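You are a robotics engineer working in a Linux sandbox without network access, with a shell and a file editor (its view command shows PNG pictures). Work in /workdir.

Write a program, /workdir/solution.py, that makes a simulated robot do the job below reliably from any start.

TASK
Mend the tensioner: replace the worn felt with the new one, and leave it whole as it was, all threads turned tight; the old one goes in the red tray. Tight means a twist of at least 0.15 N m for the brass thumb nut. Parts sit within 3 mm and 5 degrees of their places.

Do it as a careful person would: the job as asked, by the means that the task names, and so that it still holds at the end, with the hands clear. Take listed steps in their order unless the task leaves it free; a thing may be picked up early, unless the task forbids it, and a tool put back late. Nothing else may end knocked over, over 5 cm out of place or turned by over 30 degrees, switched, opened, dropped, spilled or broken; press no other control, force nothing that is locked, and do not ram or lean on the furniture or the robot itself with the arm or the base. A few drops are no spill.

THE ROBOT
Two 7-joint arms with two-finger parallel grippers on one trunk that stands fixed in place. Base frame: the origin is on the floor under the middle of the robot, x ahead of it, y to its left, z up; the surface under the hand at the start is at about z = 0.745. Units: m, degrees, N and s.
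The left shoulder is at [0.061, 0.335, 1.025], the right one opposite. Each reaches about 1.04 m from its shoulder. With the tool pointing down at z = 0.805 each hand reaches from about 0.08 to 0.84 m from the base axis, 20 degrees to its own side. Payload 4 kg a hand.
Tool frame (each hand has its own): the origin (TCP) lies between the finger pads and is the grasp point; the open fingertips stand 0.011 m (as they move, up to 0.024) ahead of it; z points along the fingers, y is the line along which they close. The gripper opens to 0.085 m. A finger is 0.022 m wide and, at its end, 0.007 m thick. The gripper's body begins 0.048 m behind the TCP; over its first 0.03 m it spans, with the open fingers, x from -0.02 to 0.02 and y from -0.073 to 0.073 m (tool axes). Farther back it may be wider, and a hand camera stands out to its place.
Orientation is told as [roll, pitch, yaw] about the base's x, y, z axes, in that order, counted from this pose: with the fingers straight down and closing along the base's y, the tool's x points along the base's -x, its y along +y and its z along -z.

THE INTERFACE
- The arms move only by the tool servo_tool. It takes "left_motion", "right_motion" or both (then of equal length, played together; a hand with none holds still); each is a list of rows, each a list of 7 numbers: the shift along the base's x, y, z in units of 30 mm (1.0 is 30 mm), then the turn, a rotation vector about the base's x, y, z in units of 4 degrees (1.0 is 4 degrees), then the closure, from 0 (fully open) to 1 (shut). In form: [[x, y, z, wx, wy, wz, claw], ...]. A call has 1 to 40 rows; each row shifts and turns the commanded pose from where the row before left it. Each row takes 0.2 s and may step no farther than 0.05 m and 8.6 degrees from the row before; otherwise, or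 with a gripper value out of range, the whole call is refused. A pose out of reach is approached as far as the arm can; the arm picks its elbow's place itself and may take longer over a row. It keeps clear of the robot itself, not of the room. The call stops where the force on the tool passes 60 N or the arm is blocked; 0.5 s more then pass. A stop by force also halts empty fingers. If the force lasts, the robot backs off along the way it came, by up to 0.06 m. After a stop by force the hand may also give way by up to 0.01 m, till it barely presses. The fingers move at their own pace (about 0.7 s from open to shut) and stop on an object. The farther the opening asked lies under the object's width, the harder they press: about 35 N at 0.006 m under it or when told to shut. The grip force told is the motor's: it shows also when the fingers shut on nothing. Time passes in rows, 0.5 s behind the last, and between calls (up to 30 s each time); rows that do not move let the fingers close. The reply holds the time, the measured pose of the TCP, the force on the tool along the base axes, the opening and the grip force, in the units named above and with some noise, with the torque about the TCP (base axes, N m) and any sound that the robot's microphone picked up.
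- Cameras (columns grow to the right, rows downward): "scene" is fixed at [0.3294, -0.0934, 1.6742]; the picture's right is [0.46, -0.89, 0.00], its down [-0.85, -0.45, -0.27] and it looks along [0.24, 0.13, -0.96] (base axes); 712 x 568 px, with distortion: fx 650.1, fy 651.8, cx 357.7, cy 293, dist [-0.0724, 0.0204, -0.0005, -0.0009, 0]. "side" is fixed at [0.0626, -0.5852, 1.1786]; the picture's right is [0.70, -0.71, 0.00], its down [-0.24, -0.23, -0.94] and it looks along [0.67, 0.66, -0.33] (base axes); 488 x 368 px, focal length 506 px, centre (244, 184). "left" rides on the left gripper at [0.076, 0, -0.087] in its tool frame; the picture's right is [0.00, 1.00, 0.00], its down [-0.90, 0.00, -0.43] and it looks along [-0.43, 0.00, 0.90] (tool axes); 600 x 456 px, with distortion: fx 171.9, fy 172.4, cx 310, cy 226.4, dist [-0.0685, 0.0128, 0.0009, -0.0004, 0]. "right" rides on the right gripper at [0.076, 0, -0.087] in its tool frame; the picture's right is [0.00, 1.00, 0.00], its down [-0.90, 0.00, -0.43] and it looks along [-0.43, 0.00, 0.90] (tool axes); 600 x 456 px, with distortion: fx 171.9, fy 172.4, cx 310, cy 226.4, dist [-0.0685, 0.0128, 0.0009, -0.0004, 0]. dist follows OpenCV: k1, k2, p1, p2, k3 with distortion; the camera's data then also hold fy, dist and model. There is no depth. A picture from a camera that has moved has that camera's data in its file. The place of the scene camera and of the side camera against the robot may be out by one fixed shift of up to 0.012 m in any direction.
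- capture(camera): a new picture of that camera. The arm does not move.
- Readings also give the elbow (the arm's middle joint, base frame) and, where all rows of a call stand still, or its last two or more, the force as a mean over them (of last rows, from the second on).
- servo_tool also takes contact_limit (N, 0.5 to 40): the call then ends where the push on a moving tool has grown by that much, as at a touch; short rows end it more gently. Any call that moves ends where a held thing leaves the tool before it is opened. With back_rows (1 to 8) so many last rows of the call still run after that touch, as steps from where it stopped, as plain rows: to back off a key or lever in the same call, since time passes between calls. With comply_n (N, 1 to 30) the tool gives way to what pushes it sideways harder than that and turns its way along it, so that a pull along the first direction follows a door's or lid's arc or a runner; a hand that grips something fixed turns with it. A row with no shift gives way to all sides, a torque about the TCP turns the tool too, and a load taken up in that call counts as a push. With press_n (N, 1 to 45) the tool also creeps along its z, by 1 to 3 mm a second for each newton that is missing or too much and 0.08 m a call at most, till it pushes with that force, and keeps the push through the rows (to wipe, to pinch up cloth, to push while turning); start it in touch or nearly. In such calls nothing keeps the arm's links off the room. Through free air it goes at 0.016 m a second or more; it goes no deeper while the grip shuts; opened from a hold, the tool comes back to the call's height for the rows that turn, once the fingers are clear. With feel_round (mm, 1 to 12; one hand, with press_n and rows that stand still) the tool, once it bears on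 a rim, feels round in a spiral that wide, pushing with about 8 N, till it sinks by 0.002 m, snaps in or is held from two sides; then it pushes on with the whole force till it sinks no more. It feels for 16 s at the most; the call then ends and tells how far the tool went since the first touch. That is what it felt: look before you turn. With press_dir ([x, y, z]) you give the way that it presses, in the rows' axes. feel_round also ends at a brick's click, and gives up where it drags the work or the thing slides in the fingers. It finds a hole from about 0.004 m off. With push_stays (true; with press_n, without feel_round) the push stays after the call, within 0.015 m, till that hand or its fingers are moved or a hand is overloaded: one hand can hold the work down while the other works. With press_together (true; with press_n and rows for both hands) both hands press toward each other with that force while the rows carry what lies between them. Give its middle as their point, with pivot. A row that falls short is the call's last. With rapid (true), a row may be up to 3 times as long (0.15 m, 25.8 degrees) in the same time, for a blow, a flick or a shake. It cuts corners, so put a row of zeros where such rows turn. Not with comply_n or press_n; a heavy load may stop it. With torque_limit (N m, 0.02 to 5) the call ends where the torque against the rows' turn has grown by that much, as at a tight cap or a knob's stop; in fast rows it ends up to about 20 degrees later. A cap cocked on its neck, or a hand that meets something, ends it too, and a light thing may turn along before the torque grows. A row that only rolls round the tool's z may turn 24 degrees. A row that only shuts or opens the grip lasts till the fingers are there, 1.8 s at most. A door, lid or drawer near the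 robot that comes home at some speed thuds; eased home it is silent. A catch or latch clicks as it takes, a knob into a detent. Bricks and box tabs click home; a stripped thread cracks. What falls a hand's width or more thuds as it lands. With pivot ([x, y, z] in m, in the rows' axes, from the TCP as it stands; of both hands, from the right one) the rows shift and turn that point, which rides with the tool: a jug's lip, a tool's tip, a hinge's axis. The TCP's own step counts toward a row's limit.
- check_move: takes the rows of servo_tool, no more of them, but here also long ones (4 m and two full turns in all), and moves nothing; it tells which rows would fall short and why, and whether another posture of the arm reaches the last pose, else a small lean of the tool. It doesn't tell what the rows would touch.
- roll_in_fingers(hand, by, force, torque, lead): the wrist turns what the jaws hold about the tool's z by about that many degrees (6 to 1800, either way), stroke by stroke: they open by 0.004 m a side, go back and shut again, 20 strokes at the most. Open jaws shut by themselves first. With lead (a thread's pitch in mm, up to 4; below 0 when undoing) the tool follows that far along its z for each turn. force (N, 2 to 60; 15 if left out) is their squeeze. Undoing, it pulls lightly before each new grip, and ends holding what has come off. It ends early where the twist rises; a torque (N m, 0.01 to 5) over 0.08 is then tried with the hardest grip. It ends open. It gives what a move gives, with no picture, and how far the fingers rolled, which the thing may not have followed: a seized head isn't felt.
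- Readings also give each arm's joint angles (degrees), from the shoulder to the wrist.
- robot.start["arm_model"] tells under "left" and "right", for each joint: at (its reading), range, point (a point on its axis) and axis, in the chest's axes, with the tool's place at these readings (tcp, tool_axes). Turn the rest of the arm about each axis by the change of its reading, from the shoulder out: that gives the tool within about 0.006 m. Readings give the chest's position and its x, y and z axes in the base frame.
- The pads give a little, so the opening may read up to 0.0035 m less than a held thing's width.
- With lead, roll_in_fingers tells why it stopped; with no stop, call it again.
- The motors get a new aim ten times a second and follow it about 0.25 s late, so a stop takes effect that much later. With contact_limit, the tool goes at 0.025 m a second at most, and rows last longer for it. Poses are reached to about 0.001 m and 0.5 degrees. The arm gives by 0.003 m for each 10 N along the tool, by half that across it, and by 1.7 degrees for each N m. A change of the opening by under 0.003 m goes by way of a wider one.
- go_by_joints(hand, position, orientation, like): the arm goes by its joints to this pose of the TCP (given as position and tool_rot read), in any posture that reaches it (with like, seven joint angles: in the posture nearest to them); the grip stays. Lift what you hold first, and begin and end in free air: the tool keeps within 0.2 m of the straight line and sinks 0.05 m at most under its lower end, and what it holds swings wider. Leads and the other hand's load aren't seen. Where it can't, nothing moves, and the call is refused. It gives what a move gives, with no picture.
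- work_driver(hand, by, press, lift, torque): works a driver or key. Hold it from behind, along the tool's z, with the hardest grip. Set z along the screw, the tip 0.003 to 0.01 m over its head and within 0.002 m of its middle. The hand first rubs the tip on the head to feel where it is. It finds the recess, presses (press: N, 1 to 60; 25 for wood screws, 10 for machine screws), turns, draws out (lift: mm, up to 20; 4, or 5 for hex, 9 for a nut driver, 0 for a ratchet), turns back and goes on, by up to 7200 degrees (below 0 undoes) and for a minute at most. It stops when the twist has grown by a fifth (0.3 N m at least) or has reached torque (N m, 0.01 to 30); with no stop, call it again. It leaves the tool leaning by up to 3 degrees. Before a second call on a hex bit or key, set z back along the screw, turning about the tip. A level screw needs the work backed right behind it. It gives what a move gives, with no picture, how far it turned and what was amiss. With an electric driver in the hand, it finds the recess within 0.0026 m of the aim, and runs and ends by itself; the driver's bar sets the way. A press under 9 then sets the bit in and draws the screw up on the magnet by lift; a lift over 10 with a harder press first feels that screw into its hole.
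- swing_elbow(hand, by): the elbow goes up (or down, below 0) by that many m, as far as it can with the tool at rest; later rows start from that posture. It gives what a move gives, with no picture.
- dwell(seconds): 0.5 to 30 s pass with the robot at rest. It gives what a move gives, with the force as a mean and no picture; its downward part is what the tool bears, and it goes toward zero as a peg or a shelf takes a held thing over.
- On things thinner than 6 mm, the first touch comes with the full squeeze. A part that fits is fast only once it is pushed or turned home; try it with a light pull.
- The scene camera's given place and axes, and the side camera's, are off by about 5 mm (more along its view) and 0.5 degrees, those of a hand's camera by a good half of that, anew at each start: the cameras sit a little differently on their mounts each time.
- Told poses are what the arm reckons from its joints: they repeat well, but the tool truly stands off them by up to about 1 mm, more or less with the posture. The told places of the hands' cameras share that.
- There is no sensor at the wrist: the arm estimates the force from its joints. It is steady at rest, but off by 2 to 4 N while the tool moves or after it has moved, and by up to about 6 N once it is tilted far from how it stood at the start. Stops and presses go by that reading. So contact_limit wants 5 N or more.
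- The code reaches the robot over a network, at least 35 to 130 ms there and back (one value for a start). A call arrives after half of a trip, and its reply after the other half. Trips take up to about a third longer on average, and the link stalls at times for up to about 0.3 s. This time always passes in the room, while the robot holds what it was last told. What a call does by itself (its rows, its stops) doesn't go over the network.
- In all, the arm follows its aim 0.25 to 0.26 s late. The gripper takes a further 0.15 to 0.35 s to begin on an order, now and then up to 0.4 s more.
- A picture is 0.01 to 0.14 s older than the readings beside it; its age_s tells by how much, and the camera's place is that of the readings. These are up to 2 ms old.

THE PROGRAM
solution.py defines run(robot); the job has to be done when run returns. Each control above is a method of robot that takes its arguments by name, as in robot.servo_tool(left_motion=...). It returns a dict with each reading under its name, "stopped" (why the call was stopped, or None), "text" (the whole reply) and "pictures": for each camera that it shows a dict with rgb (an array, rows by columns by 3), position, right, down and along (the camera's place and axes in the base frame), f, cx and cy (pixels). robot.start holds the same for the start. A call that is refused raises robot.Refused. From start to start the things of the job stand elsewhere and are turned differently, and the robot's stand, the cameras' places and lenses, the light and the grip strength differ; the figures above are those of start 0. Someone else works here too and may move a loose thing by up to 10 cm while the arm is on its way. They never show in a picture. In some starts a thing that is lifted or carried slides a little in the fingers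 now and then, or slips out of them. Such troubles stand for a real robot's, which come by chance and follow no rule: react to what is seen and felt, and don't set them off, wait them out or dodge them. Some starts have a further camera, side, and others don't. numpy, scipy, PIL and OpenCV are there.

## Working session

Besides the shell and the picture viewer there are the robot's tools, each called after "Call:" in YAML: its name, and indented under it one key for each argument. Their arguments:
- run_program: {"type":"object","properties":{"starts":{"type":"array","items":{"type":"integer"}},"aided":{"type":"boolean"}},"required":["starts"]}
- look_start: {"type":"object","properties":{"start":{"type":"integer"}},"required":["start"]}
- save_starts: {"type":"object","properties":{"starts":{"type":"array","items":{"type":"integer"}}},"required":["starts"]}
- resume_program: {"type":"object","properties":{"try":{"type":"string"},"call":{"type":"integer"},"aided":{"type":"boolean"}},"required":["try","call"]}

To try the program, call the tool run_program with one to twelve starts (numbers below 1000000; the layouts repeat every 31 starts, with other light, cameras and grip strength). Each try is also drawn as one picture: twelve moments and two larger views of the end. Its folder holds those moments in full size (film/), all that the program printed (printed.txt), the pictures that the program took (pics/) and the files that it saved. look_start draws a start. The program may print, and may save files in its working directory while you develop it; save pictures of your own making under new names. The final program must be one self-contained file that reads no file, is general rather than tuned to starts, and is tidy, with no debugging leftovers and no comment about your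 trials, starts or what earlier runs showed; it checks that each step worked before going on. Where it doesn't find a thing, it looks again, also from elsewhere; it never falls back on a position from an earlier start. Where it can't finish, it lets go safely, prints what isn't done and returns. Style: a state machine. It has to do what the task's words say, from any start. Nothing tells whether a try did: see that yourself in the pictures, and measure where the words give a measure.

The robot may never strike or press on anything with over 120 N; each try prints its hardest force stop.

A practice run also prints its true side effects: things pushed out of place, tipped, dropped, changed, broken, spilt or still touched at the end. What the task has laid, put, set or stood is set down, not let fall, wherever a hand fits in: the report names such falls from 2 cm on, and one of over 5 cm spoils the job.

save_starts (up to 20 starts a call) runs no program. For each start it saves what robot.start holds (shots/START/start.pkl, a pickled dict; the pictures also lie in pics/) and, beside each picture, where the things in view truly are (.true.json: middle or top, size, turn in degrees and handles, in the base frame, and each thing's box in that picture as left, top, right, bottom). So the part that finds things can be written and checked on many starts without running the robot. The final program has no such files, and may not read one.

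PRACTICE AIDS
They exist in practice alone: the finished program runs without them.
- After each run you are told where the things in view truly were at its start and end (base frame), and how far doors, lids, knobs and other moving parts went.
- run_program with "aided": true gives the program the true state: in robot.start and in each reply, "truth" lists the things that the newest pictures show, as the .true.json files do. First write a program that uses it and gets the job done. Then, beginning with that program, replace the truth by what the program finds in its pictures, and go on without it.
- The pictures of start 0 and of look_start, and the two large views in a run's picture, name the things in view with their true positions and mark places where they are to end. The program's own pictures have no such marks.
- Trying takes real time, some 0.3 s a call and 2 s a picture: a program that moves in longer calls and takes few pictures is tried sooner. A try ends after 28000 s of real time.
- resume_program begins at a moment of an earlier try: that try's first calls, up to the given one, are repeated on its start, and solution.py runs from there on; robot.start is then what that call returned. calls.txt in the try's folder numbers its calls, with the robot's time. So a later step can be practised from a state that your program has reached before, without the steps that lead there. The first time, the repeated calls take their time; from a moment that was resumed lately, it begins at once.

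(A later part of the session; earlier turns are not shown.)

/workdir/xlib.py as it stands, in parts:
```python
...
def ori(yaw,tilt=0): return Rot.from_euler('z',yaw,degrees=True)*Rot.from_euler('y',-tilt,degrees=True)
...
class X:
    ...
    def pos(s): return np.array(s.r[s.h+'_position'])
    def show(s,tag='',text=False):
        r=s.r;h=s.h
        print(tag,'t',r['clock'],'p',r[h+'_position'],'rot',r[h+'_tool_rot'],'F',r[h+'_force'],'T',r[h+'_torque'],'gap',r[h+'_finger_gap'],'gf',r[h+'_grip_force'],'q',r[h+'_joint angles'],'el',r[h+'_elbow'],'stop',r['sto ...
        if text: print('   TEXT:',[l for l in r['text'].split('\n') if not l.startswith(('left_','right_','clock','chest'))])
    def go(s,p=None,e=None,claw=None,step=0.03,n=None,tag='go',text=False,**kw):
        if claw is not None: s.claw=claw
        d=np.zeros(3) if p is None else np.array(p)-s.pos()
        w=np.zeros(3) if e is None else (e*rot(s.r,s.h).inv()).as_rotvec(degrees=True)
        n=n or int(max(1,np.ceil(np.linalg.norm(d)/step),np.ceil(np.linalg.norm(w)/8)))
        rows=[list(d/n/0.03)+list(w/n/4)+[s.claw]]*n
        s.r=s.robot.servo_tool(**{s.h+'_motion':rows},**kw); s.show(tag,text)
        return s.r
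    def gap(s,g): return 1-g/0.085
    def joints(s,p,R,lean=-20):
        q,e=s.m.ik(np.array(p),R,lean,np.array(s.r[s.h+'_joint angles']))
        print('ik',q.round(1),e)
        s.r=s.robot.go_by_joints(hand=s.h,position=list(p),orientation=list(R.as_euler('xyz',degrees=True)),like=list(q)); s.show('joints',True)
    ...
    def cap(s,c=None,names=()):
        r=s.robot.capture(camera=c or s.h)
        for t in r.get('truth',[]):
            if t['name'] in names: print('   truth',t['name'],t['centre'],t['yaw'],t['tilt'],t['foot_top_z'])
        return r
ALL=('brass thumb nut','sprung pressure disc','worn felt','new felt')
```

```bash
cd /workdir; cat runs/006_start0/printed.txt
```

```text
ik [  32.3   63.2   24.2   25.1  -21.5   93.6 -147.2] 2.9976021664879227e-12
joints t 16.4 p [0.6705, 0.0103, 0.9195] rot [0.0, -0.1, -55.2] F [-1.0, -0.6, -1.1] T [-0.15, 0.0, -0.02] gap 0.0851 gf 0.0 q [32.6, 63.1, 26.3, 25.7, -23.4, 93.4, -146.4] el [0.3801, 0.132, 1.2129] stop None
   TEXT: []
go t 17.5 p [0.6694, 0.0091, 0.851] rot [-0.1, -0.1, -54.7] F [0.7, -0.3, -1.0] T [-0.04, 0.08, -0.13] gap 0.0472 gf 0.1 q [33.8, 64.5, 23.7, 35.7, -21.5, 82.5, -145.4] el [0.38, 0.1229, 1.204] stop None
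go t 18.3 p [0.6698, 0.0108, 0.8493] rot [-0.1, 0.0, -55.2] F [1.7, 0.0, -1.3] T [-0.14, 0.15, -0.14] gap 0.0472 gf 0.2 q [33.7, 64.4, 23.6, 36.0, -21.4, 82.2, -144.8] el [0.3799, 0.124, 1.2041] stop None
go t 19.2 p [0.6699, 0.0101, 0.8501] rot [0.0, 0.4, -54.8] F [0.7, -0.1, -1.5] T [-0.17, 0.03, -0.13] gap 0.0472 gf 0.1 q [33.7, 65.0, 23.8, 34.6, -21.4, 83.3, -145.6] el [0.3811, 0.123, 1.1999] stop None
go t 20.4 p [0.6701, 0.0095, 0.8035] rot [0.3, -0.1, -54.9] F [0.8, -0.2, -1.0] T [0.0, 0.11, 0.11] gap 0.0472 gf 0.0 q [34.5, 66.6, 23.3, 39.8, -21.8, 76.1, -144.5] el [0.3833, 0.1162, 1.189] stop None
go t 21.2 p [0.6697, 0.0107, 0.8047] rot [-0.2, -0.1, -55.4] F [0.4, -1.4, -1.4] T [0.16, 0.0, 0.02] gap 0.0472 gf 0.3 q [34.1, 66.6, 23.0, 39.5, -21.9, 76.6, -143.8] el [0.3838, 0.118, 1.1891] stop None
   truth new felt [0.614, 0.238, 0.766] -72.0 0 [0.763, 0.769]
   truth sprung pressure disc [0.67, 0.01, 0.772] -90.0 0 [0.765, 0.78]
   truth brass thumb nut [0.67, 0.01, 0.786] -90.0 0 [0.78, 0.793]
   truth worn felt [0.67, 0.01, 0.762] -90.0 0 [0.759, 0.765]
go t 23.5 p [0.6696, 0.0106, 0.8045] rot [-0.1, -0.1, -55.3] F [0.9, -1.5, -0.7] T [0.1, 0.12, -0.02] gap 0.0295 gf 34.6 q [34.1, 66.6, 23.1, 39.5, -21.9, 76.6, -143.9] el [0.3838, 0.118, 1.1891] stop None
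   TEXT: ["left joints allow a turn about the tool's z of: [340.0, -30.0]"]
   truth new felt [0.614, 0.238, 0.766] -72.0 0 [0.763, 0.769]
   truth sprung pressure disc [0.67, 0.01, 0.772] -90.0 0 [0.765, 0.78]
   truth brass thumb nut [0.67, 0.01, 0.786] -90.0 0 [0.78, 0.793]
   truth worn felt [0.67, 0.01, 0.762] -90.0 0 [0.759, 0.765]
roll {'by': -180, 'lead': -1.0} t 53.8 p [0.67, 0.0101, 0.8052] rot [-0.1, -0.3, -55.5] F [0.8, -1.5, -1.7] T [0.09, 0.19, 0.02] gap 0.0448 gf 0.0 q [34.0, 66.4, 22.6, 40.0, -21.5, 76.1, -143.7] el [0.3841, 0.1189, 1.1909] stop None
   TEXT: ['fingers rolled: -180.0', 'strokes: 3']
   truth new felt [0.614, 0.238, 0.766] -72.0 0 [0.763, 0.769]
   truth sprung pressure disc [0.67, 0.01, 0.772] -90.0 0 [0.765, 0.78]
   truth brass thumb nut [0.67, 0.01, 0.787] 90.0 0 [0.78, 0.793]
   truth worn felt [0.67, 0.01, 0.762] -90.0 0 [0.759, 0.765]
roll {'by': -360, 'lead': -1.0, 'torque': 0.6} t 92.2 p [0.6699, 0.0098, 0.8064] rot [0.1, -0.6, -55.5] F [1.4, -1.5, -1.9] T [0.1, 0.19, -0.06] gap 0.0448 gf 0.1 q [34.1, 66.0, 22.6, 40.6, -21.5, 75.6, -143.7] el [0.3819, 0.119, 1.194] stop None
   TEXT: ['fingers rolled: -360.0', 'strokes: 3']
   truth new felt [0.614, 0.238, 0.766] -72.0 0 [0.763, 0.769]
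   truth sprung pressure disc [0.67, 0.01, 0.772] -90.0 0 [0.765, 0.78]
   truth brass thumb nut [0.67, 0.01, 0.788] 88.0 0 [0.781, 0.794]
   truth worn felt [0.67, 0.01, 0.762] -90.0 0 [0.759, 0.765]
roll {'by': -1800, 'lead': -1.0} t 164.2 p [0.6693, 0.0104, 0.8089] rot [0.6, -0.8, -35.7] F [0.9, -1.2, -0.1] T [0.09, -0.05, -0.09] gap 0.0445 gf 0.0 q [35.7, 65.7, 26.2, 41.7, -24.2, 75.4, -162.5] el [0.376, 0.1108, 1.1953] stop None
   TEXT: ['fingers rolled: -740.0', 'strokes: 5']
   truth new felt [0.614, 0.238, 0.766] -72.0 0 [0.763, 0.769]
   truth sprung pressure disc [0.67, 0.01, 0.772] -90.0 0 [0.765, 0.78]
   truth brass thumb nut [0.67, 0.01, 0.79] 101.0 0 [0.783, 0.796]
   truth worn felt [0.67, 0.01, 0.762] -90.0 0 [0.759, 0.765]
roll {'by': -1800, 'lead': -1.0} t 235.4 p [0.6689, 0.0104, 0.8105] rot [1.2, -1.1, -35.6] F [0.7, 0.6, -1.5] T [-0.26, 0.03, -0.13] gap 0.0445 gf 0.1 q [36.2, 65.3, 26.7, 42.5, -24.1, 74.7, -162.6] el [0.3729, 0.1081, 1.1981] stop None
   TEXT: ['fingers rolled: -720.0', 'strokes: 5']
   truth new felt [0.614, 0.238, 0.766] -72.0 0 [0.763, 0.769]
   truth sprung pressure disc [0.67, 0.01, 0.772] -90.0 0 [0.765, 0.78]
   truth brass thumb nut [0.67, 0.01, 0.792] 99.0 0 [0.785, 0.798]
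   truth worn felt [0.67, 0.01, 0.762] -90.0 0 [0.759, 0.765]
```

```bash
cd /workdir; cat runs/006_start0/calls.txt; ls -la --time-style=full-iso runs/006_start0 runs/006_start0/pics | head -60
```

```text
1 16.4 s go_by_joints
2 17.5 s servo_tool
3 18.3 s servo_tool
4 19.2 s servo_tool
5 19.2 s capture
6 20.4 s servo_tool
7 21.2 s servo_tool
8 21.3 s capture
9 23.5 s servo_tool
10 23.5 s capture
11 53.8 s roll_in_fingers
12 53.8 s capture
13 53.9 s capture
14 92.2 s roll_in_fingers
15 92.3 s capture
16 164.2 s roll_in_fingers
17 164.2 s capture
18 164.3 s capture
19 235.4 s roll_in_fingers
20 235.4 s capture
21 235.5 s capture
runs/006_start0:
total 1008
drwxr-xr-x 4 agent agent   4096 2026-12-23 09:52:00.437190194 +0000 .
drwxr-xr-x 6 agent agent   4096 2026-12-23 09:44:50.453174478 +0000 ..
-rw-r--r-- 1 agent agent    430 1970-01-01 00:00:00.000000000 +0000 calls.txt
drwxr-xr-x 2 agent agent   4096 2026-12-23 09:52:00.413190193 +0000 film
-rw-r--r-- 1 agent agent 997959 1970-01-01 00:00:00.000000000 +0000 film.png
drwxr-xr-x 2 agent agent   4096 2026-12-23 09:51:37.124933106 +0000 pics
-rw-r--r-- 1 agent agent   4339 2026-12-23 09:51:36.517189320 +0000 printed.txt
-rw-r--r-- 1 agent agent   3840 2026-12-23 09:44:50.458989595 +0000 solution.py

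runs/006_start0/pics:
total 4324
drwxr-xr-x 2 agent agent   4096 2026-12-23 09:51:37.124933106 +0000 .
drwxr-xr-x 4 agent agent   4096 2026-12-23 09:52:00.437190194 +0000 ..
-rw-r--r-- 1 agent agent    269 1970-01-01 00:00:00.000000000 +0000 000_left.json
-rw-r--r-- 1 agent agent 288194 1970-01-01 00:00:00.000000000 +0000 000_left.png
-rw-r--r-- 1 agent agent    275 1970-01-01 00:00:00.000000000 +0000 000_right.json
-rw-r--r-- 1 agent agent 415986 1970-01-01 00:00:00.000000000 +0000 000_right.png
-rw-r--r-- 1 agent agent    279 1970-01-01 00:00:00.000000000 +0000 000_scene.json
-rw-r--r-- 1 agent agent 526127 1970-01-01 00:00:00.000000000 +0000 000_scene.png
-rw-r--r-- 1 agent agent    198 1970-01-01 00:00:00.000000000 +0000 000_side.json
-rw-r--r-- 1 agent agent 265081 1970-01-01 00:00:00.000000000 +0000 000_side.png
-rw-r--r-- 1 agent agent    277 1970-01-01 00:00:00.000000000 +0000 006_left.json
-rw-r--r-- 1 agent agent 296829 1970-01-01 00:00:00.000000000 +0000 006_left.png
-rw-r--r-- 1 agent agent    278 1970-01-01 00:00:00.000000000 +0000 009_left.json
-rw-r--r-- 1 agent agent 286864 1970-01-01 00:00:00.000000000 +0000 009_left.png
-rw-r--r-- 1 agent agent    279 1970-01-01 00:00:00.000000000 +0000 012_left.json
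-rw-r--r-- 1 agent agent 292733 1970-01-01 00:00:00.000000000 +0000 012_left.png
-rw-r--r-- 1 agent agent    275 1970-01-01 00:00:00.000000000 +0000 015_left.json
-rw-r--r-- 1 agent agent 288361 1970-01-01 00:00:00.000000000 +0000 015_left.png
-rw-r--r-- 1 agent agent    198 1970-01-01 00:00:00.000000000 +0000 016_side.json
-rw-r--r-- 1 agent agent 266096 1970-01-01 00:00:00.000000000 +0000 016_side.png
-rw-r--r-- 1 agent agent    274 1970-01-01 00:00:00.000000000 +0000 019_left.json
-rw-r--r-- 1 agent agent 289459 1970-01-01 00:00:00.000000000 +0000 019_left.png
-rw-r--r-- 1 agent agent    275 1970-01-01 00:00:00.000000000 +0000 022_left.json
-rw-r--r-- 1 agent agent 289725 1970-01-01 00:00:00.000000000 +0000 022_left.png
-rw-r--r-- 1 agent agent    197 1970-01-01 00:00:00.000000000 +0000 023_side.json
-rw-r--r-- 1 agent agent 266896 1970-01-01 00:00:00.000000000 +0000 023_side.png
-rw-r--r-- 1 agent agent    278 1970-01-01 00:00:00.000000000 +0000 026_left.json
-rw-r--r-- 1 agent agent 291964 1970-01-01 00:00:00.000000000 +0000 026_left.png
-rw-r--r-- 1 agent agent    197 1970-01-01 00:00:00.000000000 +0000 027_side.json
-rw-r--r-- 1 agent agent 266571 1970-01-01 00:00:00.000000000 +0000 027_side.png
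```

View /workdir/runs/006_start0/film.png

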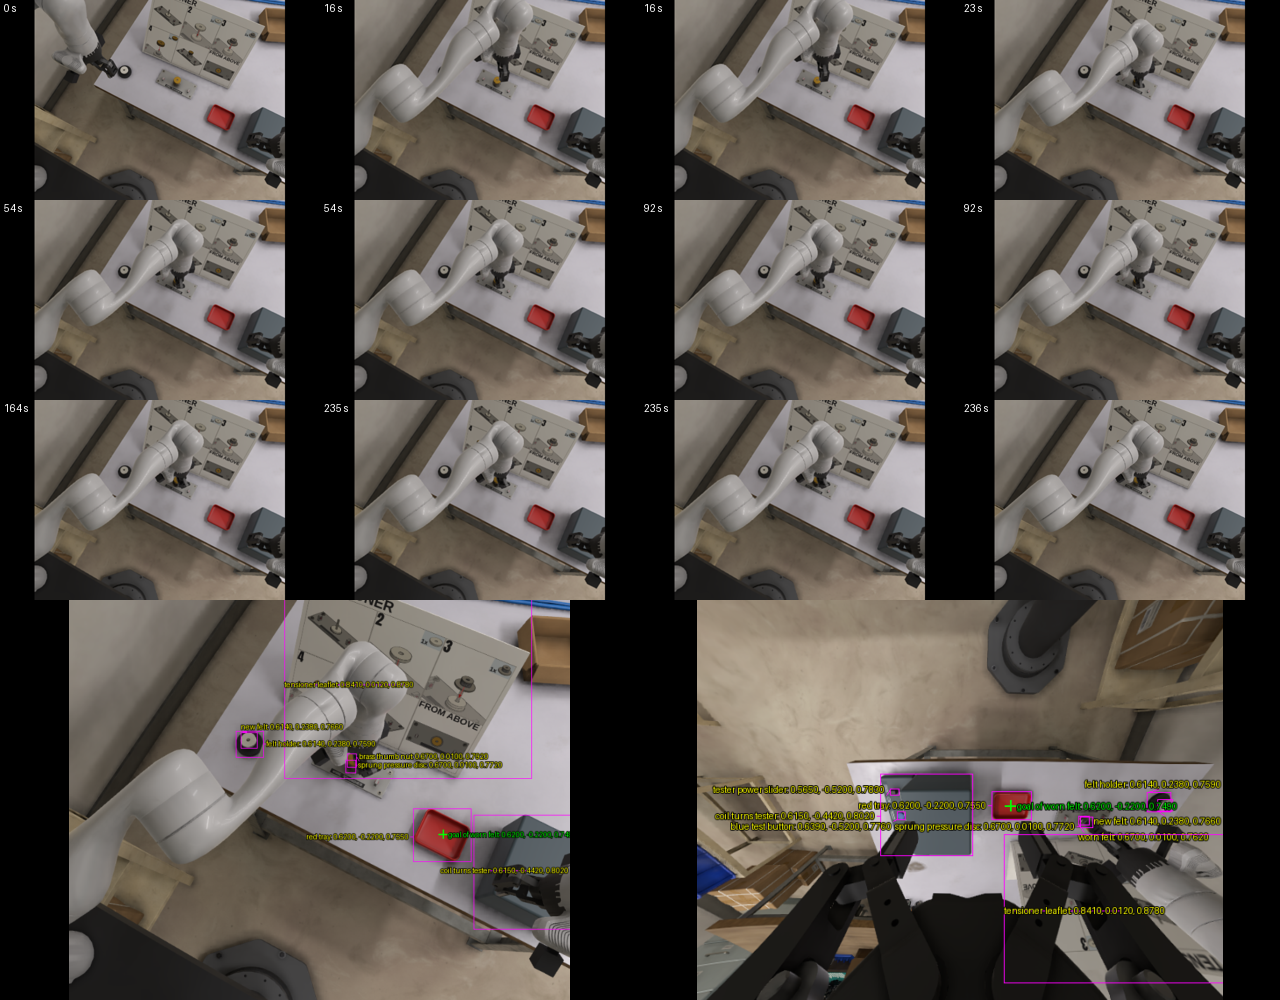

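```bash
cd /workdir; cat > body.py <<'EOF'
def run(robot):
    x=X(robot)
    N=np.array([t for t in robot.start['truth'] if t['name']=='brass thumb nut'][0]['centre']); N[2]=0
    E=ori(-40)
    x.joints(N+[0,0,0.87],E)
    x.go(N+[0,0,0.804],E,claw=x.gap(0.040),step=0.02); x.go(N+[0,0,0.804],E,n=3)
    def rows(r,tag,**kw):
        x.r=robot.servo_tool(left_motion=r,**kw); x.show(tag,tag=='pull')
    O=x.gap(0.039); C=x.gap(0.026)
    n=10; z=0.804
    for k in range(22):
        rows([[0,0,0,0,0,0,O]]+[[0,0,0,0,0,-6,O]]*n+[[0,0,0,0,0,0,C]],'back')
        rows([[0,0,24/360/30,0,0,6,C]]*n,'turn')
        z+=n*24/360*0.001
        if k>=8:
            f0=x.r['left_force'][2]; z0=x.pos()[2]
            rows([[0,0,0.05,0,0,0,C]]*2+[[0,0,0,0,0,0,C]]*2,'pull')
            if x.pos()[2]-z0>0.0022 and x.r['left_force'][2]>-4: break
            rows([[0,0,-0.1,0,0,0,C]],'unpull')
        if k in(3,8,12): x.cap(names=ALL[:1])
    x.cap(names=ALL); x.claw=C
    x.go(x.pos()+[0,0,0.012],step=0.004); x.cap(names=ALL)
    x.go(x.pos()+[0,0,0.02]); x.cap(names=ALL); x.cap('side'); x.cap('right')
EOF
cat xlib.py body.py > solution.py
```

```text
(no output)
```

Call:
run_program:
  starts: [7,1]
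  aided: true

```text
start 7: the program ran to its end; ended at 98 s after 30 calls; force stops 0; side effects: tens nut is still touched; picture: runs/007_start7/film.png
truly, at the start (base frame, m): new felt middle [0.582, 0.29, 0.766], turned -66.0 degrees; sprung pressure disc middle [0.62, 0.06, 0.772], turned -90.0 degrees; brass thumb nut middle [0.62, 0.06, 0.786], turned -90.0 degrees; worn felt middle [0.62, 0.06, 0.762], turned -90.0 degrees; scrap dish top [0.57, -0.17, 0.749], turned -90.0 degrees; felt holder middle [0.582, 0.29, 0.759], turned -66.0 degrees; coil turns tester middle [0.565, -0.393, 0.802], turned 0.0 degrees; red tray middle [0.57, -0.17, 0.755], turned -90.0 degrees; tester power slider middle [0.515, -0.47, 0.783], slid to 0.0 (shut 0.0, open 0.018); blue test button middle [0.589, -0.47, 0.776], slid to -0.0 (shut 0.0, open 0.003)
truly, at the end (base frame, m): new felt middle [0.582, 0.29, 0.766], turned -66.0 degrees; sprung pressure disc middle [0.62, 0.06, 0.772], turned -90.0 degrees; brass thumb nut middle [0.621, 0.06, 0.828], turned -86.0 degrees; worn felt middle [0.62, 0.06, 0.762], turned -90.0 degrees; scrap dish top [0.57, -0.17, 0.749], turned -90.0 degrees; felt holder middle [0.582, 0.29, 0.759], turned -66.0 degrees; red tray middle [0.57, -0.17, 0.755], turned -90.0 degrees; tensioner leaflet middle [0.885, 0.114, 0.878], turned -90.0 degrees; coil turns tester middle [0.565, -0.393, 0.802], turned 0.0 degrees; tester power slider middle [0.515, -0.47, 0.783], slid to 0.0 (shut 0.0, open 0.018); blue test button middle [0.589, -0.47, 0.776], slid to -0.0 (shut 0.0, open 0.003)
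truly, parts that move: tester power slider slides from 0 (shut) to 18 (open) mm: 0 at the start, 0 to 0 on the way, 0 at the end; blue test button slides from 0 (shut) to 3 (open) mm: -0 at the start, -0 to -0 on the way, -0 at the end
0.6199, 0.0597, 0.8103] rot [-0.2, -0.2, -40.0] F [-3.7, -1.4, -0.5] T [0.19, 0.06, -0.05] gap 0.0288 gf 8.2 q [47.8, 62.9, 54.1, 64.8, -48.9, 73.8, -138.0] el [0.3189, 0.0561, 1.2119] stop None
back t 80.6 p [0.6196, 0.0602, 0.811] rot [-0.3, -0.1, 79.7] F [-0.3, -0.5, -0.8] T [0.1, 0.25, 0.03] gap 0.0288 gf 7.9 q [4.5, 66.1, -55.7, 62.2, 51.9, 74.3, 46.4] el [0.442, 0.3081, 1.2001] stop None
turn t 84.5 p [0.6197, 0.0601, 0.8114] rot [-0.2, -0.1, -39.8] F [-0.3, 1.0, -2.1] T [-0.08, 0.13, -0.01] gap 0.0288 gf 7.4 q [50.2, 66.0, 62.7, 64.8, -56.3, 78.1, -135.2] el [0.314, 0.0381, 1.191] stop None
back t 90.1 p [0.6196, 0.0599, 0.8122] rot [-0.1, -0.1, 79.7] F [-0.7, 0.5, 1.5] T [0.0, 0.06, 0.06] gap 0.0288 gf 8.0 q [5.7, 64.7, -51.7, 61.9, 48.1, 73.0, 48.2] el [0.4371, 0.2999, 1.209] stop None
turn t 94.1 p [0.62, 0.0603, 0.8125] rot [-0.4, -0.1, -40.1] F [-1.7, 0.6, -0.5] T [-0.1, -0.01, 0.13] gap 0.0288 gf 7.9 q [47.6, 62.9, 54.2, 64.4, -49.0, 74.4, -137.9] el [0.3199, 0.0571, 1.2121] stop None
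pull t 95.5 p [0.6203, 0.0601, 0.8153] rot [-0.4, -0.1, -40.3] F [0.4, 1.2, -1.3] T [-0.14, 0.09, 0.02] gap 0.0288 gf 7.6 q [47.6, 62.6, 54.2, 64.3, -48.7, 74.6, -137.9] el [0.319, 0.058, 1.2141] stop None
   TEXT: ["left joints allow a turn about the tool's z of: [360.0, -40.0]"]
   truth new felt [0.582, 0.29, 0.766] -66.0 0 [0.763, 0.769]
   truth sprung pressure disc [0.62, 0.06, 0.772] -90.0 0 [0.765, 0.78]
   truth brass thumb nut [0.621, 0.06, 0.795] -86.0 0 [0.789, 0.802]
   truth worn felt [0.62, 0.06, 0.762] -90.0 0 [0.759, 0.765]
go t 97.0 p [0.6204, 0.0596, 0.8282] rot [-0.4, -0.2, -40.2] F [-0.1, -0.4, -0.4] T [0.14, -0.29, 0.01] gap 0.0288 gf 8.0 q [47.6, 61.7, 54.5, 63.5, -48.1, 75.8, -138.5] el [0.318, 0.0601, 1.22] stop None
   truth new felt [0.582, 0.29, 0.766] -66.0 0 [0.763, 0.769]
   truth sprung pressure disc [0.62, 0.06, 0.772] -90.0 0 [0.765, 0.78]
   truth brass thumb nut [0.621, 0.059, 0.808] -86.0 0 [0.802, 0.815]
   truth worn felt [0.62, 0.06, 0.762] -90.0 0 [0.759, 0.765]
go t 97.8 p [0.62, 0.0604, 0.8474] rot [-0.4, -0.1, -40.2] F [-0.1, 0.0, -1.9] T [-0.01, -0.26, 0.14] gap 0.0288 gf 7.4 q [47.5, 60.3, 54.9, 62.5, -47.0, 77.8, -139.2] el [0.315, 0.0638, 1.2289] stop None
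   truth new felt [0.582, 0.29, 0.766] -66.0 0 [0.763, 0.769]
   truth sprung pressure disc [0.62, 0.06, 0.772] -90.0 0 [0.765, 0.78]
   truth brass thumb nut [0.62, 0.06, 0.828] -86.0 0 [0.821, 0.834]
   truth worn felt [0.62, 0.06, 0.762] -90.0 0 [0.759, 0.765]

start 1: the program ran to its end; ended at 124 s after 30 calls; force stops 0; side effects: tens nut is still touched; picture: runs/007_start1/film.png
truly, at the start (base frame, m): new felt middle [0.702, 0.292, 0.766], turned -104.0 degrees; sprung pressure disc middle [0.72, 0.06, 0.772], turned -90.0 degrees; brass thumb nut middle [0.72, 0.06, 0.786], turned -90.0 degrees; worn felt middle [0.72, 0.06, 0.762], turned -90.0 degrees; scrap dish top [0.67, -0.17, 0.749], turned -90.0 degrees; red tray middle [0.67, -0.17, 0.755], turned -90.0 degrees; coil turns tester middle [0.665, -0.393, 0.802], turned 0.0 degrees; tester power slider middle [0.615, -0.47, 0.783], slid to 0.0 (shut 0.0, open 0.018); felt holder middle [0.702, 0.292, 0.759], turned -104.0 degrees
truly, at the end (base frame, m): new felt middle [0.702, 0.292, 0.766], turned -104.0 degrees; sprung pressure disc middle [0.72, 0.06, 0.772], turned -90.0 degrees; brass thumb nut middle [0.72, 0.06, 0.828], turned -85.0 degrees; worn felt middle [0.72, 0.06, 0.762], turned -90.0 degrees; scrap dish top [0.67, -0.17, 0.749], turned -90.0 degrees; tensioner leaflet middle [0.905, 0.133, 0.878], turned -102.0 degrees; felt holder middle [0.702, 0.292, 0.759], turned -104.0 degrees; red tray middle [0.67, -0.17, 0.755], turned -90.0 degrees; coil turns tester middle [0.665, -0.393, 0.802], turned 0.0 degrees; tester power slider middle [0.615, -0.47, 0.783], slid to 0.0 (shut 0.0, open 0.018)
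truly, parts that move: tester power slider slides from 0 (shut) to 18 (open) mm: 0 at the start, 0 to 0 on the way, 0 at the end
.06, 0.8102] rot [0.3, 0.0, -40.0] F [3.3, -1.4, 0.7] T [0.08, 0.1, -0.06] gap 0.0288 gf 12.8 q [32.2, 75.3, 57.1, 26.1, -54.1, 89.6, -150.4] el [0.4098, 0.1201, 1.126] stop None
back t 104.1 p [0.7199, 0.0597, 0.8111] rot [0.0, 0.0, 79.6] F [3.4, 0.5, 0.4] T [-0.15, 0.13, -0.08] gap 0.0288 gf 12.8 q [17.7, 74.0, -27.6, 23.2, 26.6, 85.3, 72.2] el [0.447, 0.213, 1.1441] stop None
turn t 108.8 p [0.7198, 0.0598, 0.8118] rot [0.3, 0.0, -39.9] F [4.2, 0.2, -0.3] T [-0.09, 0.17, -0.17] gap 0.0288 gf 12.4 q [32.0, 75.4, 57.4, 25.7, -54.3, 90.0, -150.7] el [0.4111, 0.1209, 1.126] stop None
back t 115.0 p [0.7197, 0.0597, 0.8117] rot [0.0, 0.0, 79.9] F [3.4, 1.2, -1.2] T [-0.36, 0.24, -0.17] gap 0.0288 gf 11.6 q [17.6, 73.9, -27.8, 23.3, 26.7, 85.3, 71.8] el [0.4471, 0.2142, 1.1438] stop None
turn t 119.7 p [0.7196, 0.0596, 0.8124] rot [0.3, 0.1, -40.3] F [0.6, 1.6, 1.3] T [-0.11, -0.08, -0.19] gap 0.0288 gf 12.7 q [31.9, 75.2, 56.7, 25.5, -53.7, 90.0, -150.5] el [0.411, 0.1209, 1.1269] stop None
pull t 121.1 p [0.7197, 0.0596, 0.8154] rot [0.2, 0.0, -40.5] F [1.3, 0.1, -1.6] T [-0.01, 0.23, -0.02] gap 0.0288 gf 12.0 q [31.8, 75.1, 56.6, 25.3, -53.5, 90.3, -150.5] el [0.4109, 0.1219, 1.1281] stop None
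   TEXT: ["left joints allow a turn about the tool's z of: [330.0, -20.0]"]
   truth new felt [0.702, 0.292, 0.766] -104.0 0 [0.763, 0.769]
   truth sprung pressure disc [0.72, 0.06, 0.772] -90.0 0 [0.765, 0.78]
   truth brass thumb nut [0.72, 0.059, 0.795] -85.0 0 [0.789, 0.802]
   truth worn felt [0.72, 0.06, 0.762] -90.0 0 [0.759, 0.765]
go t 122.6 p [0.7192, 0.0598, 0.8274] rot [0.3, 0.0, -40.5] F [2.2, 0.8, -2.0] T [-0.12, 0.38, -0.15] gap 0.0288 gf 12.4 q [31.4, 74.4, 56.5, 24.2, -53.2, 91.5, -151.0] el [0.4111, 0.1251, 1.133] stop None
   truth new felt [0.702, 0.292, 0.766] -104.0 0 [0.763, 0.769]
   truth sprung pressure disc [0.72, 0.06, 0.772] -90.0 0 [0.765, 0.78]
   truth brass thumb nut [0.719, 0.06, 0.807] -85.0 0 [0.801, 0.814]
   truth worn felt [0.72, 0.06, 0.762] -90.0 0 [0.759, 0.765]
go t 123.7 p [0.7195, 0.0603, 0.8475] rot [0.2, 0.1, -40.4] F [1.1, 1.7, -0.2] T [-0.39, 0.35, -0.11] gap 0.0288 gf 12.6 q [30.2, 73.6, 56.2, 21.0, -52.8, 94.2, -152.4] el [0.414, 0.133, 1.1389] stop None
   truth new felt [0.702, 0.292, 0.766] -104.0 0 [0.763, 0.769]
   truth sprung pressure disc [0.72, 0.06, 0.772] -90.0 0 [0.765, 0.78]
   truth brass thumb nut [0.72, 0.06, 0.828] -85.0 0 [0.821, 0.834]
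   truth worn felt [0.72, 0.06, 0.762] -90.0 0 [0.759, 0.765]
```

```bash
cd /workdir; ls -la --time-style=full-iso runs/*/printed.txt runs/*/solution.py | tail; sed 's/ q \[.*\] el/ el/' runs/007_start7/printed.txt
```

```text
-rw-r--r-- 1 agent agent   945 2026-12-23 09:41:16.034052696 +0000 runs/004_start0/printed.txt
-rw-r--r-- 1 agent agent  1485 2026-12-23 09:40:54.802633401 +0000 runs/004_start0/solution.py
-rw-r--r-- 1 agent agent  2206 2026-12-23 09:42:50.937170110 +0000 runs/005_start0/printed.txt
-rw-r--r-- 1 agent agent  1535 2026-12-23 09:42:41.069481507 +0000 runs/005_start0/solution.py
-rw-r--r-- 1 agent agent  4339 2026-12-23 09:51:36.517189320 +0000 runs/006_start0/printed.txt
-rw-r--r-- 1 agent agent  3840 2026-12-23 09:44:50.458989595 +0000 runs/006_start0/solution.py
-rw-r--r-- 1 agent agent  5953 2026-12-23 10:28:45.093270772 +0000 runs/007_start1/printed.txt
-rw-r--r-- 1 agent agent  4321 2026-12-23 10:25:49.772813668 +0000 runs/007_start1/solution.py
-rw-r--r-- 1 agent agent  5938 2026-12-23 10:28:17.909269779 +0000 runs/007_start7/printed.txt
-rw-r--r-- 1 agent agent  4321 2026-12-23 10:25:50.543655562 +0000 runs/007_start7/solution.py
ik [  36.9   52.3   26.1   60.2  -21.5   71.8 -153.2] 1.4366285938649526e-10
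joints t 2.6 p [0.62, 0.0608, 0.8704] rot [0.1, 0.0, -40.2] F [0.4, -1.7, 0.2] T [0.2, -0.11, 0.1] gap 0.0851 gf 0.0 el [0.331, 0.134, 1.2801] stop None
   TEXT: []
go t 5.2 p [0.6197, 0.059, 0.8039] rot [0.1, 0.1, -39.7] F [0.9, -0.9, -2.2] T [0.18, -0.08, 0.07] gap 0.04 gf 0.0 el [0.3449, 0.1219, 1.2541] stop None
go t 6.4 p [0.6208, 0.0593, 0.8031] rot [-0.4, 0.2, -40.2] F [1.3, -1.4, -1.6] T [0.27, 0.15, 0.05] gap 0.04 gf 0.0 el [0.3481, 0.1239, 1.252] stop None
back t 12.0 p [0.6196, 0.0605, 0.8041] rot [-0.2, -0.1, 79.7] F [-1.8, 0.1, -0.3] T [0.2, 0.12, -0.03] gap 0.0297 gf 8.2 el [0.4539, 0.3219, 1.172] stop None
turn t 15.9 p [0.6196, 0.0603, 0.8042] rot [-0.5, -0.2, -40.0] F [-0.7, -0.4, 0.4] T [0.18, 0.3, 0.13] gap 0.0293 gf 6.3 el [0.3169, 0.0429, 1.194] stop None
back t 21.6 p [0.6196, 0.0597, 0.8041] rot [-0.2, -0.2, 79.7] F [-1.5, 0.1, 0.6] T [0.12, -0.06, 0.06] gap 0.0288 gf 6.9 el [0.438, 0.2999, 1.206] stop None
turn t 25.6 p [0.6199, 0.06, 0.8051] rot [-0.5, 0.3, -39.7] F [-2.9, -0.9, -2.2] T [0.28, 0.21, -0.06] gap 0.0288 gf 7.8 el [0.3202, 0.0501, 1.2001] stop None
back t 31.7 p [0.6198, 0.0602, 0.8062] rot [-0.1, -0.1, 79.9] F [-2.3, 0.7, 0.1] T [0.11, -0.12, -0.01] gap 0.0288 gf 7.7 el [0.438, 0.3003, 1.208] stop None
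turn t 35.7 p [0.6198, 0.0601, 0.8059] rot [-0.3, -0.1, -39.9] F [-3.3, -2.1, -0.1] T [0.3, 0.12, -0.02] gap 0.0288 gf 8.2 el [0.3198, 0.054, 1.2071] stop None
back t 42.0 p [0.6197, 0.0598, 0.8067] rot [-0.3, -0.1, 80.0] F [0.8, -3.0, -0.3] T [0.31, 0.41, 0.07] gap 0.0288 gf 8.0 el [0.444, 0.3091, 1.196] stop None
turn t 45.9 p [0.6196, 0.0602, 0.8071] rot [-0.5, -0.2, -39.7] F [-1.9, 0.4, -3.8] T [0.14, 0.16, 0.08] gap 0.0288 gf 8.2 el [0.3212, 0.058, 1.2119] stop None
   truth brass thumb nut [0.62, 0.06, 0.789] 155.0 0 [0.783, 0.796]
back t 51.6 p [0.6197, 0.0603, 0.8078] rot [-0.2, -0.1, 79.9] F [-2.3, -1.3, 0.0] T [0.29, 0.02, 0.12] gap 0.0288 gf 8.1 el [0.4399, 0.3039, 1.2031] stop None
turn t 55.7 p [0.6198, 0.0602, 0.8082] rot [-0.4, 0.0, -39.7] F [-1.6, -0.7, -1.3] T [0.13, 0.29, 0.05] gap 0.0288 gf 7.9 el [0.3211, 0.057, 1.2099] stop None
back t 61.1 p [0.6196, 0.0603, 0.8087] rot [-0.1, 0.0, 79.7] F [-2.1, -1.6, 1.4] T [0.33, 0.02, -0.02] gap 0.0288 gf 7.9 el [0.4449, 0.3111, 1.1939] stop None
turn t 65.1 p [0.6197, 0.06, 0.8093] rot [-0.2, 0.0, -40.1] F [-3.2, -2.1, -0.7] T [0.37, -0.02, -0.06] gap 0.0288 gf 7.7 el [0.3169, 0.045, 1.1979] stop None
back t 70.5 p [0.6196, 0.0605, 0.8098] rot [-0.1, 0.0, 79.9] F [-2.7, 1.0, 1.8] T [-0.01, -0.29, 0.13] gap 0.0288 gf 7.8 el [0.436, 0.2979, 1.2121] stop None
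turn t 74.5 p [0.6199, 0.0597, 0.8103] rot [-0.2, -0.2, -40.0] F [-3.7, -1.4, -0.5] T [0.19, 0.06, -0.05] gap 0.0288 gf 8.2 el [0.3189, 0.0561, 1.2119] stop None
back t 80.6 p [0.6196, 0.0602, 0.811] rot [-0.3, -0.1, 79.7] F [-0.3, -0.5, -0.8] T [0.1, 0.25, 0.03] gap 0.0288 gf 7.9 el [0.442, 0.3081, 1.2001] stop None
turn t 84.5 p [0.6197, 0.0601, 0.8114] rot [-0.2, -0.1, -39.8] F [-0.3, 1.0, -2.1] T [-0.08, 0.13, -0.01] gap 0.0288 gf 7.4 el [0.314, 0.0381, 1.191] stop None
back t 90.1 p [0.6196, 0.0599, 0.8122] rot [-0.1, -0.1, 79.7] F [-0.7, 0.5, 1.5] T [0.0, 0.06, 0.06] gap 0.0288 gf 8.0 el [0.4371, 0.2999, 1.209] stop None
turn t 94.1 p [0.62, 0.0603, 0.8125] rot [-0.4, -0.1, -40.1] F [-1.7, 0.6, -0.5] T [-0.1, -0.01, 0.13] gap 0.0288 gf 7.9 el [0.3199, 0.0571, 1.2121] stop None
pull t 95.5 p [0.6203, 0.0601, 0.8153] rot [-0.4, -0.1, -40.3] F [0.4, 1.2, -1.3] T [-0.14, 0.09, 0.02] gap 0.0288 gf 7.6 el [0.319, 0.058, 1.2141] stop None
   TEXT: ["left joints allow a turn about the tool's z of: [360.0, -40.0]"]
   truth new felt [0.582, 0.29, 0.766] -66.0 0 [0.763, 0.769]
   truth sprung pressure disc [0.62, 0.06, 0.772] -90.0 0 [0.765, 0.78]
   truth brass thumb nut [0.621, 0.06, 0.795] -86.0 0 [0.789, 0.802]
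   truth worn felt [0.62, 0.06, 0.762] -90.0 0 [0.759, 0.765]
go t 97.0 p [0.6204, 0.0596, 0.8282] rot [-0.4, -0.2, -40.2] F [-0.1, -0.4, -0.4] T [0.14, -0.29, 0.01] gap 0.0288 gf 8.0 el [0.318, 0.0601, 1.22] stop None
   truth new felt [0.582, 0.29, 0.766] -66.0 0 [0.763, 0.769]
   truth sprung pressure disc [0.62, 0.06, 0.772] -90.0 0 [0.765, 0.78]
   truth brass thumb nut [0.621, 0.059, 0.808] -86.0 0 [0.802, 0.815]
   truth worn felt [0.62, 0.06, 0.762] -90.0 0 [0.759, 0.765]
go t 97.8 p [0.62, 0.0604, 0.8474] rot [-0.4, -0.1, -40.2] F [-0.1, 0.0, -1.9] T [-0.01, -0.26, 0.14] gap 0.0288 gf 7.4 el [0.315, 0.0638, 1.2289] stop None
   truth new felt [0.582, 0.29, 0.766] -66.0 0 [0.763, 0.769]
   truth sprung pressure disc [0.62, 0.06, 0.772] -90.0 0 [0.765, 0.78]
   truth brass thumb nut [0.62, 0.06, 0.828] -86.0 0 [0.821, 0.834]
   truth worn felt [0.62, 0.06, 0.762] -90.0 0 [0.759, 0.765]
```

```bash
cd /workdir; mkdir -p src; cat > src/motion.py <<'EOF'
import numpy as np
import cv2
from scipy.optimize import least_squares
from scipy.spatial.transform import Rotation

UP = np.array([0.0, 0.0, 1.0])
TOOL_DOWN = np.diag([-1.0, 1.0, -1.0])
FULL_GAP = 0.085
LEAN = -20.0
COMFORT = 0.720


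class Trouble(Exception):
    pass


def attitude(yaw, tilt=0.0):
    return Rotation.from_euler("yz", [-tilt, yaw], degrees=True)


def tip_length(gap):
    return float(np.interp(gap, [0.0, 0.021, 0.035, 0.047, 0.059, 0.085],
                           [0.0241, 0.0243, 0.0235, 0.0220, 0.0196, 0.0113]))


class Kinematics:
    def __init__(self, model, chest):
        self.at = np.array(model["at"])
        self.limits = np.array(model["range"])
        self.points = np.array(model["point"]) + chest
        self.axes = np.array(model["axis"])
        self.axes /= np.linalg.norm(self.axes, axis=1, keepdims=True)
        self.tcp = np.array(model["tcp"]) + chest
        self.tool = np.array(model["tool_axes"]).T
        self.shoulder = self.points[1]
        self.hand_length = float((self.tcp - self.points[5]) @ self.tool[:, 2])

    def forward(self, joints):
        turns = Rotation.from_rotvec(self.axes * np.radians(joints - self.at)[:, None]).as_matrix()
        turn, shift, points = np.eye(3), np.zeros(3), []
        for own, point in zip(turns, self.points):
            points.append(turn @ point + shift)
            shift = turn @ (point - own @ point) + shift
            turn = turn @ own
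        line = points[5] - points[1]
        left = np.cross(UP, line)
        above = np.cross(line, left)
        elbow = points[3] - points[1]
        lean = np.arctan2(elbow @ left / np.linalg.norm(left), elbow @ above / np.linalg.norm(above))
        return turn @ self.tcp + shift, turn @ self.tool @ TOOL_DOWN, np.degrees(lean)

    def posture(self, position, turn, near):
        def misfit(joints):
            at, axes, lean = self.forward(joints)
            twist = (Rotation.from_matrix(axes) * turn.inv()).as_rotvec(degrees=True)
            return np.r_[1000 * (at - position), twist, 0.1 * (lean - LEAN)]
        fit = least_squares(misfit, near, max_nfev=60)
        joints = (fit.x + 180) % 360 - 180
        return joints, np.abs(fit.fun).max()

    def stretch(self, position, turn):
        return float(np.linalg.norm(position + turn.apply(UP) * self.hand_length - self.shoulder))


class Arm:
    def __init__(self, robot, side):
        self.robot, self.side = robot, side
        self.reply = robot.start
        self.model = Kinematics(robot.start["arm_model"][side], np.array(robot.start["chest position"]))
        self.opening = FULL_GAP
        self.sync()

    def read(self, name):
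        return np.array(self.reply[f"{self.side}_{name}"], float)

    position = property(lambda self: self.read("position"))
    turn = property(lambda self: Rotation.from_euler("xyz", self.read("tool_rot"), degrees=True))
    gap = property(lambda self: float(self.read("finger_gap")))

    def sync(self):
        self.aim, self.aim_turn = self.position, self.turn

    def heading(self, point):
        d = np.asarray(point)[:2] - self.model.shoulder[:2]
        return np.degrees(np.arctan2(d[1], d[0])) - 25.0

    def play(self, steps, **limits):
        """steps: (shift, rotation vector in degrees, opening)"""
        for first in range(0, len(steps), 40):
            rows = []
            for shift, twist, opening in steps[first:first + 40]:
                shift, twist = np.asarray(shift, float), np.asarray(twist, float)
                rows.append([*map(float, shift / 0.03), *map(float, twist / 4), float(np.clip(1 - opening / FULL_GAP, 0, 1))])
                self.aim = self.aim + shift
                self.aim_turn = Rotation.from_rotvec(twist, degrees=True) * self.aim_turn
                self.opening = opening
            self.reply = self.robot.servo_tool(**{self.side + "_motion": rows}, **limits)
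            short = "out of reach" in self.reply["text"]
            self.log('play%d %s' % (len(rows), limits or ''))
            if self.reply["stopped"] or short or "press_n" in limits:
                self.sync()
            if self.reply["stopped"] or short:
                return self.reply["stopped"] or "out of reach"
        return None

    def log(self, tag):
        r = self.reply; h = self.side
        extra = [l for l in r['text'].split('\n') if not l.startswith(('left_', 'right_', 'clock', 'chest', 'left joints', 'right joints', 'stops so'))]
        print(' ', r['clock'], tag, 'p', r[h + '_position'], 'e', (1000 * (self.position - self.aim)).round(1), 'r', r[h + '_tool_rot'], 'F', r[h + '_force'], 'Tz', r[h + '_torque'][2], 'g', r[h + '_finger_gap'], r[h + '_grip_force'], 'el', round(r[h + '_elbow'][1], 2), 'q7', r[h + '_joint angles'][6], extra or '')

    def still(self, rows=1, opening=None):
        return [(np.zeros(3), np.zeros(3), self.opening if opening is None else opening)] * rows

    def move(self, *points, turn=None, opening=None, speed=0.12, rest=0, **limits):
        opening = self.opening if opening is None else opening
        legs = np.diff([self.aim, *points], axis=0)
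        steps = []
        for k, leg in enumerate(legs):
            twist = np.zeros(3)
            if turn is not None and k == np.argmax(np.linalg.norm(legs[:, :2], axis=1)):
                twist = (turn * self.aim_turn.inv()).as_rotvec(degrees=True)
            n = int(np.ceil(max(np.linalg.norm(leg) / (0.2 * speed), np.linalg.norm(twist) / 6, 1)))
            steps += [(leg / n, twist / n, opening)] * n
        return self.play(steps + self.still(rest, opening), **limits)

    def settle(self, position, turn, within=0.0003):
        for _ in range(3):
            miss = position - self.position
            twist = (turn * self.turn.inv()).as_rotvec(degrees=True)
            if np.linalg.norm(miss) < within and np.linalg.norm(twist) < 0.5:
                return
            self.play([(miss, twist, self.opening)] + self.still(2))

    def set_opening(self, opening):
        return self.play(self.still(2, opening))

    def go_by_joints(self, position, turn):
        like, miss = self.model.posture(position, turn, self.read("joint angles"))
        self.reply = self.robot.go_by_joints(hand=self.side, position=[float(v) for v in position],
                                             orientation=[float(v) for v in turn.as_euler("xyz", degrees=True)],
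                                             like=[float(v) for v in like])
        self.aim, self.aim_turn = np.array(position), turn
        self.log('joints %s %.2g' % (like.round(0), miss))

    def tilt_for(self, position):
        yaw = self.heading(position)
        for tilt in range(0, 42, 3):
            if self.model.stretch(position, attitude(yaw, tilt)) <= COMFORT:
                return tilt
        raise Trouble("out of reach")
EOF
cat > src/aided.py <<'EOF'

def run(robot):
    T={t['name']:t for t in robot.start['truth']}
    N=np.array(T['brass thumb nut']['centre']); N[2]=0
    side='left' if N[1]>-0.05 else 'right'
    a=Arm(robot,side); b=Arm(robot,'right' if side=='left' else 'left')
    def cap(tag,c=None):
        r=robot.capture(camera=c or side)
        for t in r.get('truth',[]): T[t['name']]=t
        print('CAP',tag,[(t['name'][:9],t['centre'],t['tilt']) for t in r.get('truth',[]) if t['name'] in('brass thumb nut','sprung pressure disc','worn felt','new felt')])
    Z=lambda p,z: np.array([p[0],p[1],z])
    b.move(np.array([0.36,-0.42,1.1]) if side=='left' else np.array([0.38,0.2,1.1]),speed=0.2)
    yaw=a.heading(N); E=attitude(yaw)
    back=a.model.shoulder-N; back[2]=0; back/=np.linalg.norm(back); lat=np.cross(UP,back)
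    a.go_by_joints(Z(N+0.08*back,0.93),E); cap('overview'); cap('scene','scene')
    a.move(Z(N+0.02*back,0.86),opening=0.05,rest=2); cap('cal')
    a.move(Z(N,0.825),rest=2); cap('cal')
    a.go_by_joints(Z(N,0.825),attitude(yaw-70)); a.play(a.still(1)); cap('cal')
    a.go_by_joints(Z(N,0.825),attitude(yaw-140)); a.play(a.still(1)); cap('cal')
    a.go_by_joints(Z(N,0.825),E); a.set_opening(0.015); cap('cal')
    a.move(Z(N,0.812),speed=0.01,contact_limit=5); a.play(a.still(3))
    z0=a.position[2]-tip_length(0.015)-0.048; print('z0',z0)
    a.move(Z(N,0.825)); a.set_opening(0.042)
    zt=z0+0.035+0.0005+tip_length(0.03)
    a.move(Z(N,zt),turn=E,rest=2,speed=0.05); a.settle(Z(N,zt),E); cap('pregrip')
    O,C=0.039,0.024; o=np.zeros(3)
    for k in range(30):
        st=[] if k==0 else [(-0.002*UP,o,C)]
        st+=[(o,o,O)]+[(o,-24*UP,O)]*5+[(o,o,C)]+[(UP*0.001/15,24*UP,C)]*5+[(0.002*UP,o,C)]+[(o,o,C)]*2
        a.play(st)
        if k>3 and a.aim[2]-a.position[2]<0.0008 and a.read('force')[2]>-3.5: break
    print('strokes',k+1); cap('nut off')
    def carry_up(h): a.move(a.aim+h*UP,speed=0.03,rest=1)
    def setdown(P,below,W):
        a.move(Z(P,a.aim[2]),Z(P,z0+below+0.006),turn=attitude(a.heading(P)),speed=0.1)
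        a.move(Z(P,z0+below-0.004),speed=0.01,contact_limit=5); cap('set')
        a.set_opening(W+0.012); cap('released'); a.move(Z(P,z0+0.055),rest=1); cap('parked'); a.move(Z(P,z0+0.085),rest=1); cap('parked')
    carry_up(0.012); cap('nut held'); 
    P1=N+0.11*back+0.035*lat; P2=N+0.11*back-0.035*lat
    setdown(P1,tip_length(0.03)+0.0005,0.03)
    # disc
    a.move(Z(N,z0+0.085),turn=E,rest=2); cap('disc on stud')
    zd=z0+0.0255+tip_length(0.02)
    a.move(Z(N,zd),opening=0.034,speed=0.05,rest=2); a.settle(Z(N,zd),E); cap('disc pre')
    a.set_opening(0.010); cap('disc grip'); carry_up(0.034); cap('disc held')
    setdown(P2,zd-z0-0.020,0.02)
    # worn felt
    a.move(Z(N,z0+0.085),turn=E,rest=2); cap('worn on stud')
    zf=z0+0.0152+tip_length(0.034)
    a.move(Z(N,zf),opening=0.046,speed=0.05,rest=2); a.settle(Z(N,zf),E); cap('worn pre')
    a.set_opening(0.026); cap('worn grip'); carry_up(0.04); cap('worn held')
    R=np.array(T['red tray']['centre']); tilt=a.tilt_for(Z(R,a.aim[2])); print('tilt',tilt)
    ER=attitude(a.heading(R),tilt)
    fore=lambda E,d: E.apply(-UP)*d
    C0=Z(R,z0+0.05)-fore(ER,0.0215)
    a.move(C0,turn=ER,rest=1); cap('over tray')
    a.move(C0-UP*(0.05-0.004-0.003-0.017*np.sin(np.radians(tilt))-0.002),speed=0.03,contact_limit=6); cap('in tray')
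    a.set_opening(0.044); a.move(C0+0.01*UP,rest=1); cap('tray after')
    a.move(Z(N,z0+0.085),turn=E,rest=2); cap('bare stud')
    a.move(Z(N,z0+0.06),rest=2); cap('bare stud'); a.move(Z(N,z0+0.085))
    # new felt
    H=np.array(T['new felt']['centre']); tilt=a.tilt_for(Z(H,z0+0.085)); print('tilt',tilt)
    EH=attitude(a.heading(H),tilt)
    a.move(Z(H,z0+0.065)-fore(EH,0.02),turn=EH,opening=0.05,rest=2); cap('holder')
    H=np.array(T['new felt']['centre']); G=Z(H,z0+0.021)-fore(EH,0.0195)
    a.move(G+0.02*UP,rest=2); cap('holder')
    a.move(G,speed=0.04,rest=2); a.settle(G,EH); cap('new pre')
    a.set_opening(0.026); cap('new grip'); carry_up(0.04); cap('new held')
    EN=attitude(yaw,tilt)
    def insert(G,E,top,seat,W,tag):
        a.move(G+(top+0.003)*UP,turn=E,rest=2); a.settle(G+(top+0.003)*UP,E); cap(tag+' over stud')
        s=a.move(G+seat*UP,speed=0.015,contact_limit=6); cap(tag+' down')
        if s and a.position[2]-G[2]>seat+0.004:
            a.play(a.still(3),press_n=8,feel_round=4,press_dir=[0,0,-1]); cap(tag+' felt round')
            a.move(Z(a.aim,G[2]+seat),speed=0.015,contact_limit=6)
    G=Z(N,z0+0.003)-fore(EN,0.0195)
    insert(G,EN,0.048,0.0165,0.034,'new')
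    a.set_opening(0.046); cap('new released'); a.move(Z(N,z0+0.085),turn=E,rest=2); cap('new on stud')
    def repick(name,W,zt):
        P=np.array(T[name]['centre']); EP=attitude(a.heading(P))
        a.move(Z(P,z0+0.085),turn=EP,opening=W+0.014,rest=2); cap(name+' parked')
        P=np.array(T[name]['centre'])
        a.move(Z(P,zt),rest=2,speed=0.06); a.settle(Z(P,zt),EP); cap(name+' pre')
        a.set_opening(W-0.008); cap(name+' grip'); carry_up(0.055); cap(name+' held')
    repick('sprung pressure disc',0.02,zd-0.020)
    insert(Z(N,zd-0.020),E,0.048,0.020,0.02,'disc')
    a.set_opening(0.034); cap('disc released'); a.move(Z(N,z0+0.085),turn=E,rest=2); cap('disc on stud')
    zn=z0+0.0015+tip_length(0.03)
    repick('brass thumb nut',0.03,zn)
    G=Z(N,zn)
    a.move(G+0.051*UP,turn=E,rest=2); a.settle(G+0.051*UP,E); cap('nut over stud')
    a.move(G+0.036*UP,speed=0.01,contact_limit=6); cap('nut down'); a.play(a.still(3))
EOF
cat src/motion.py src/aided.py > solution.py
```

```text
(no output)
```

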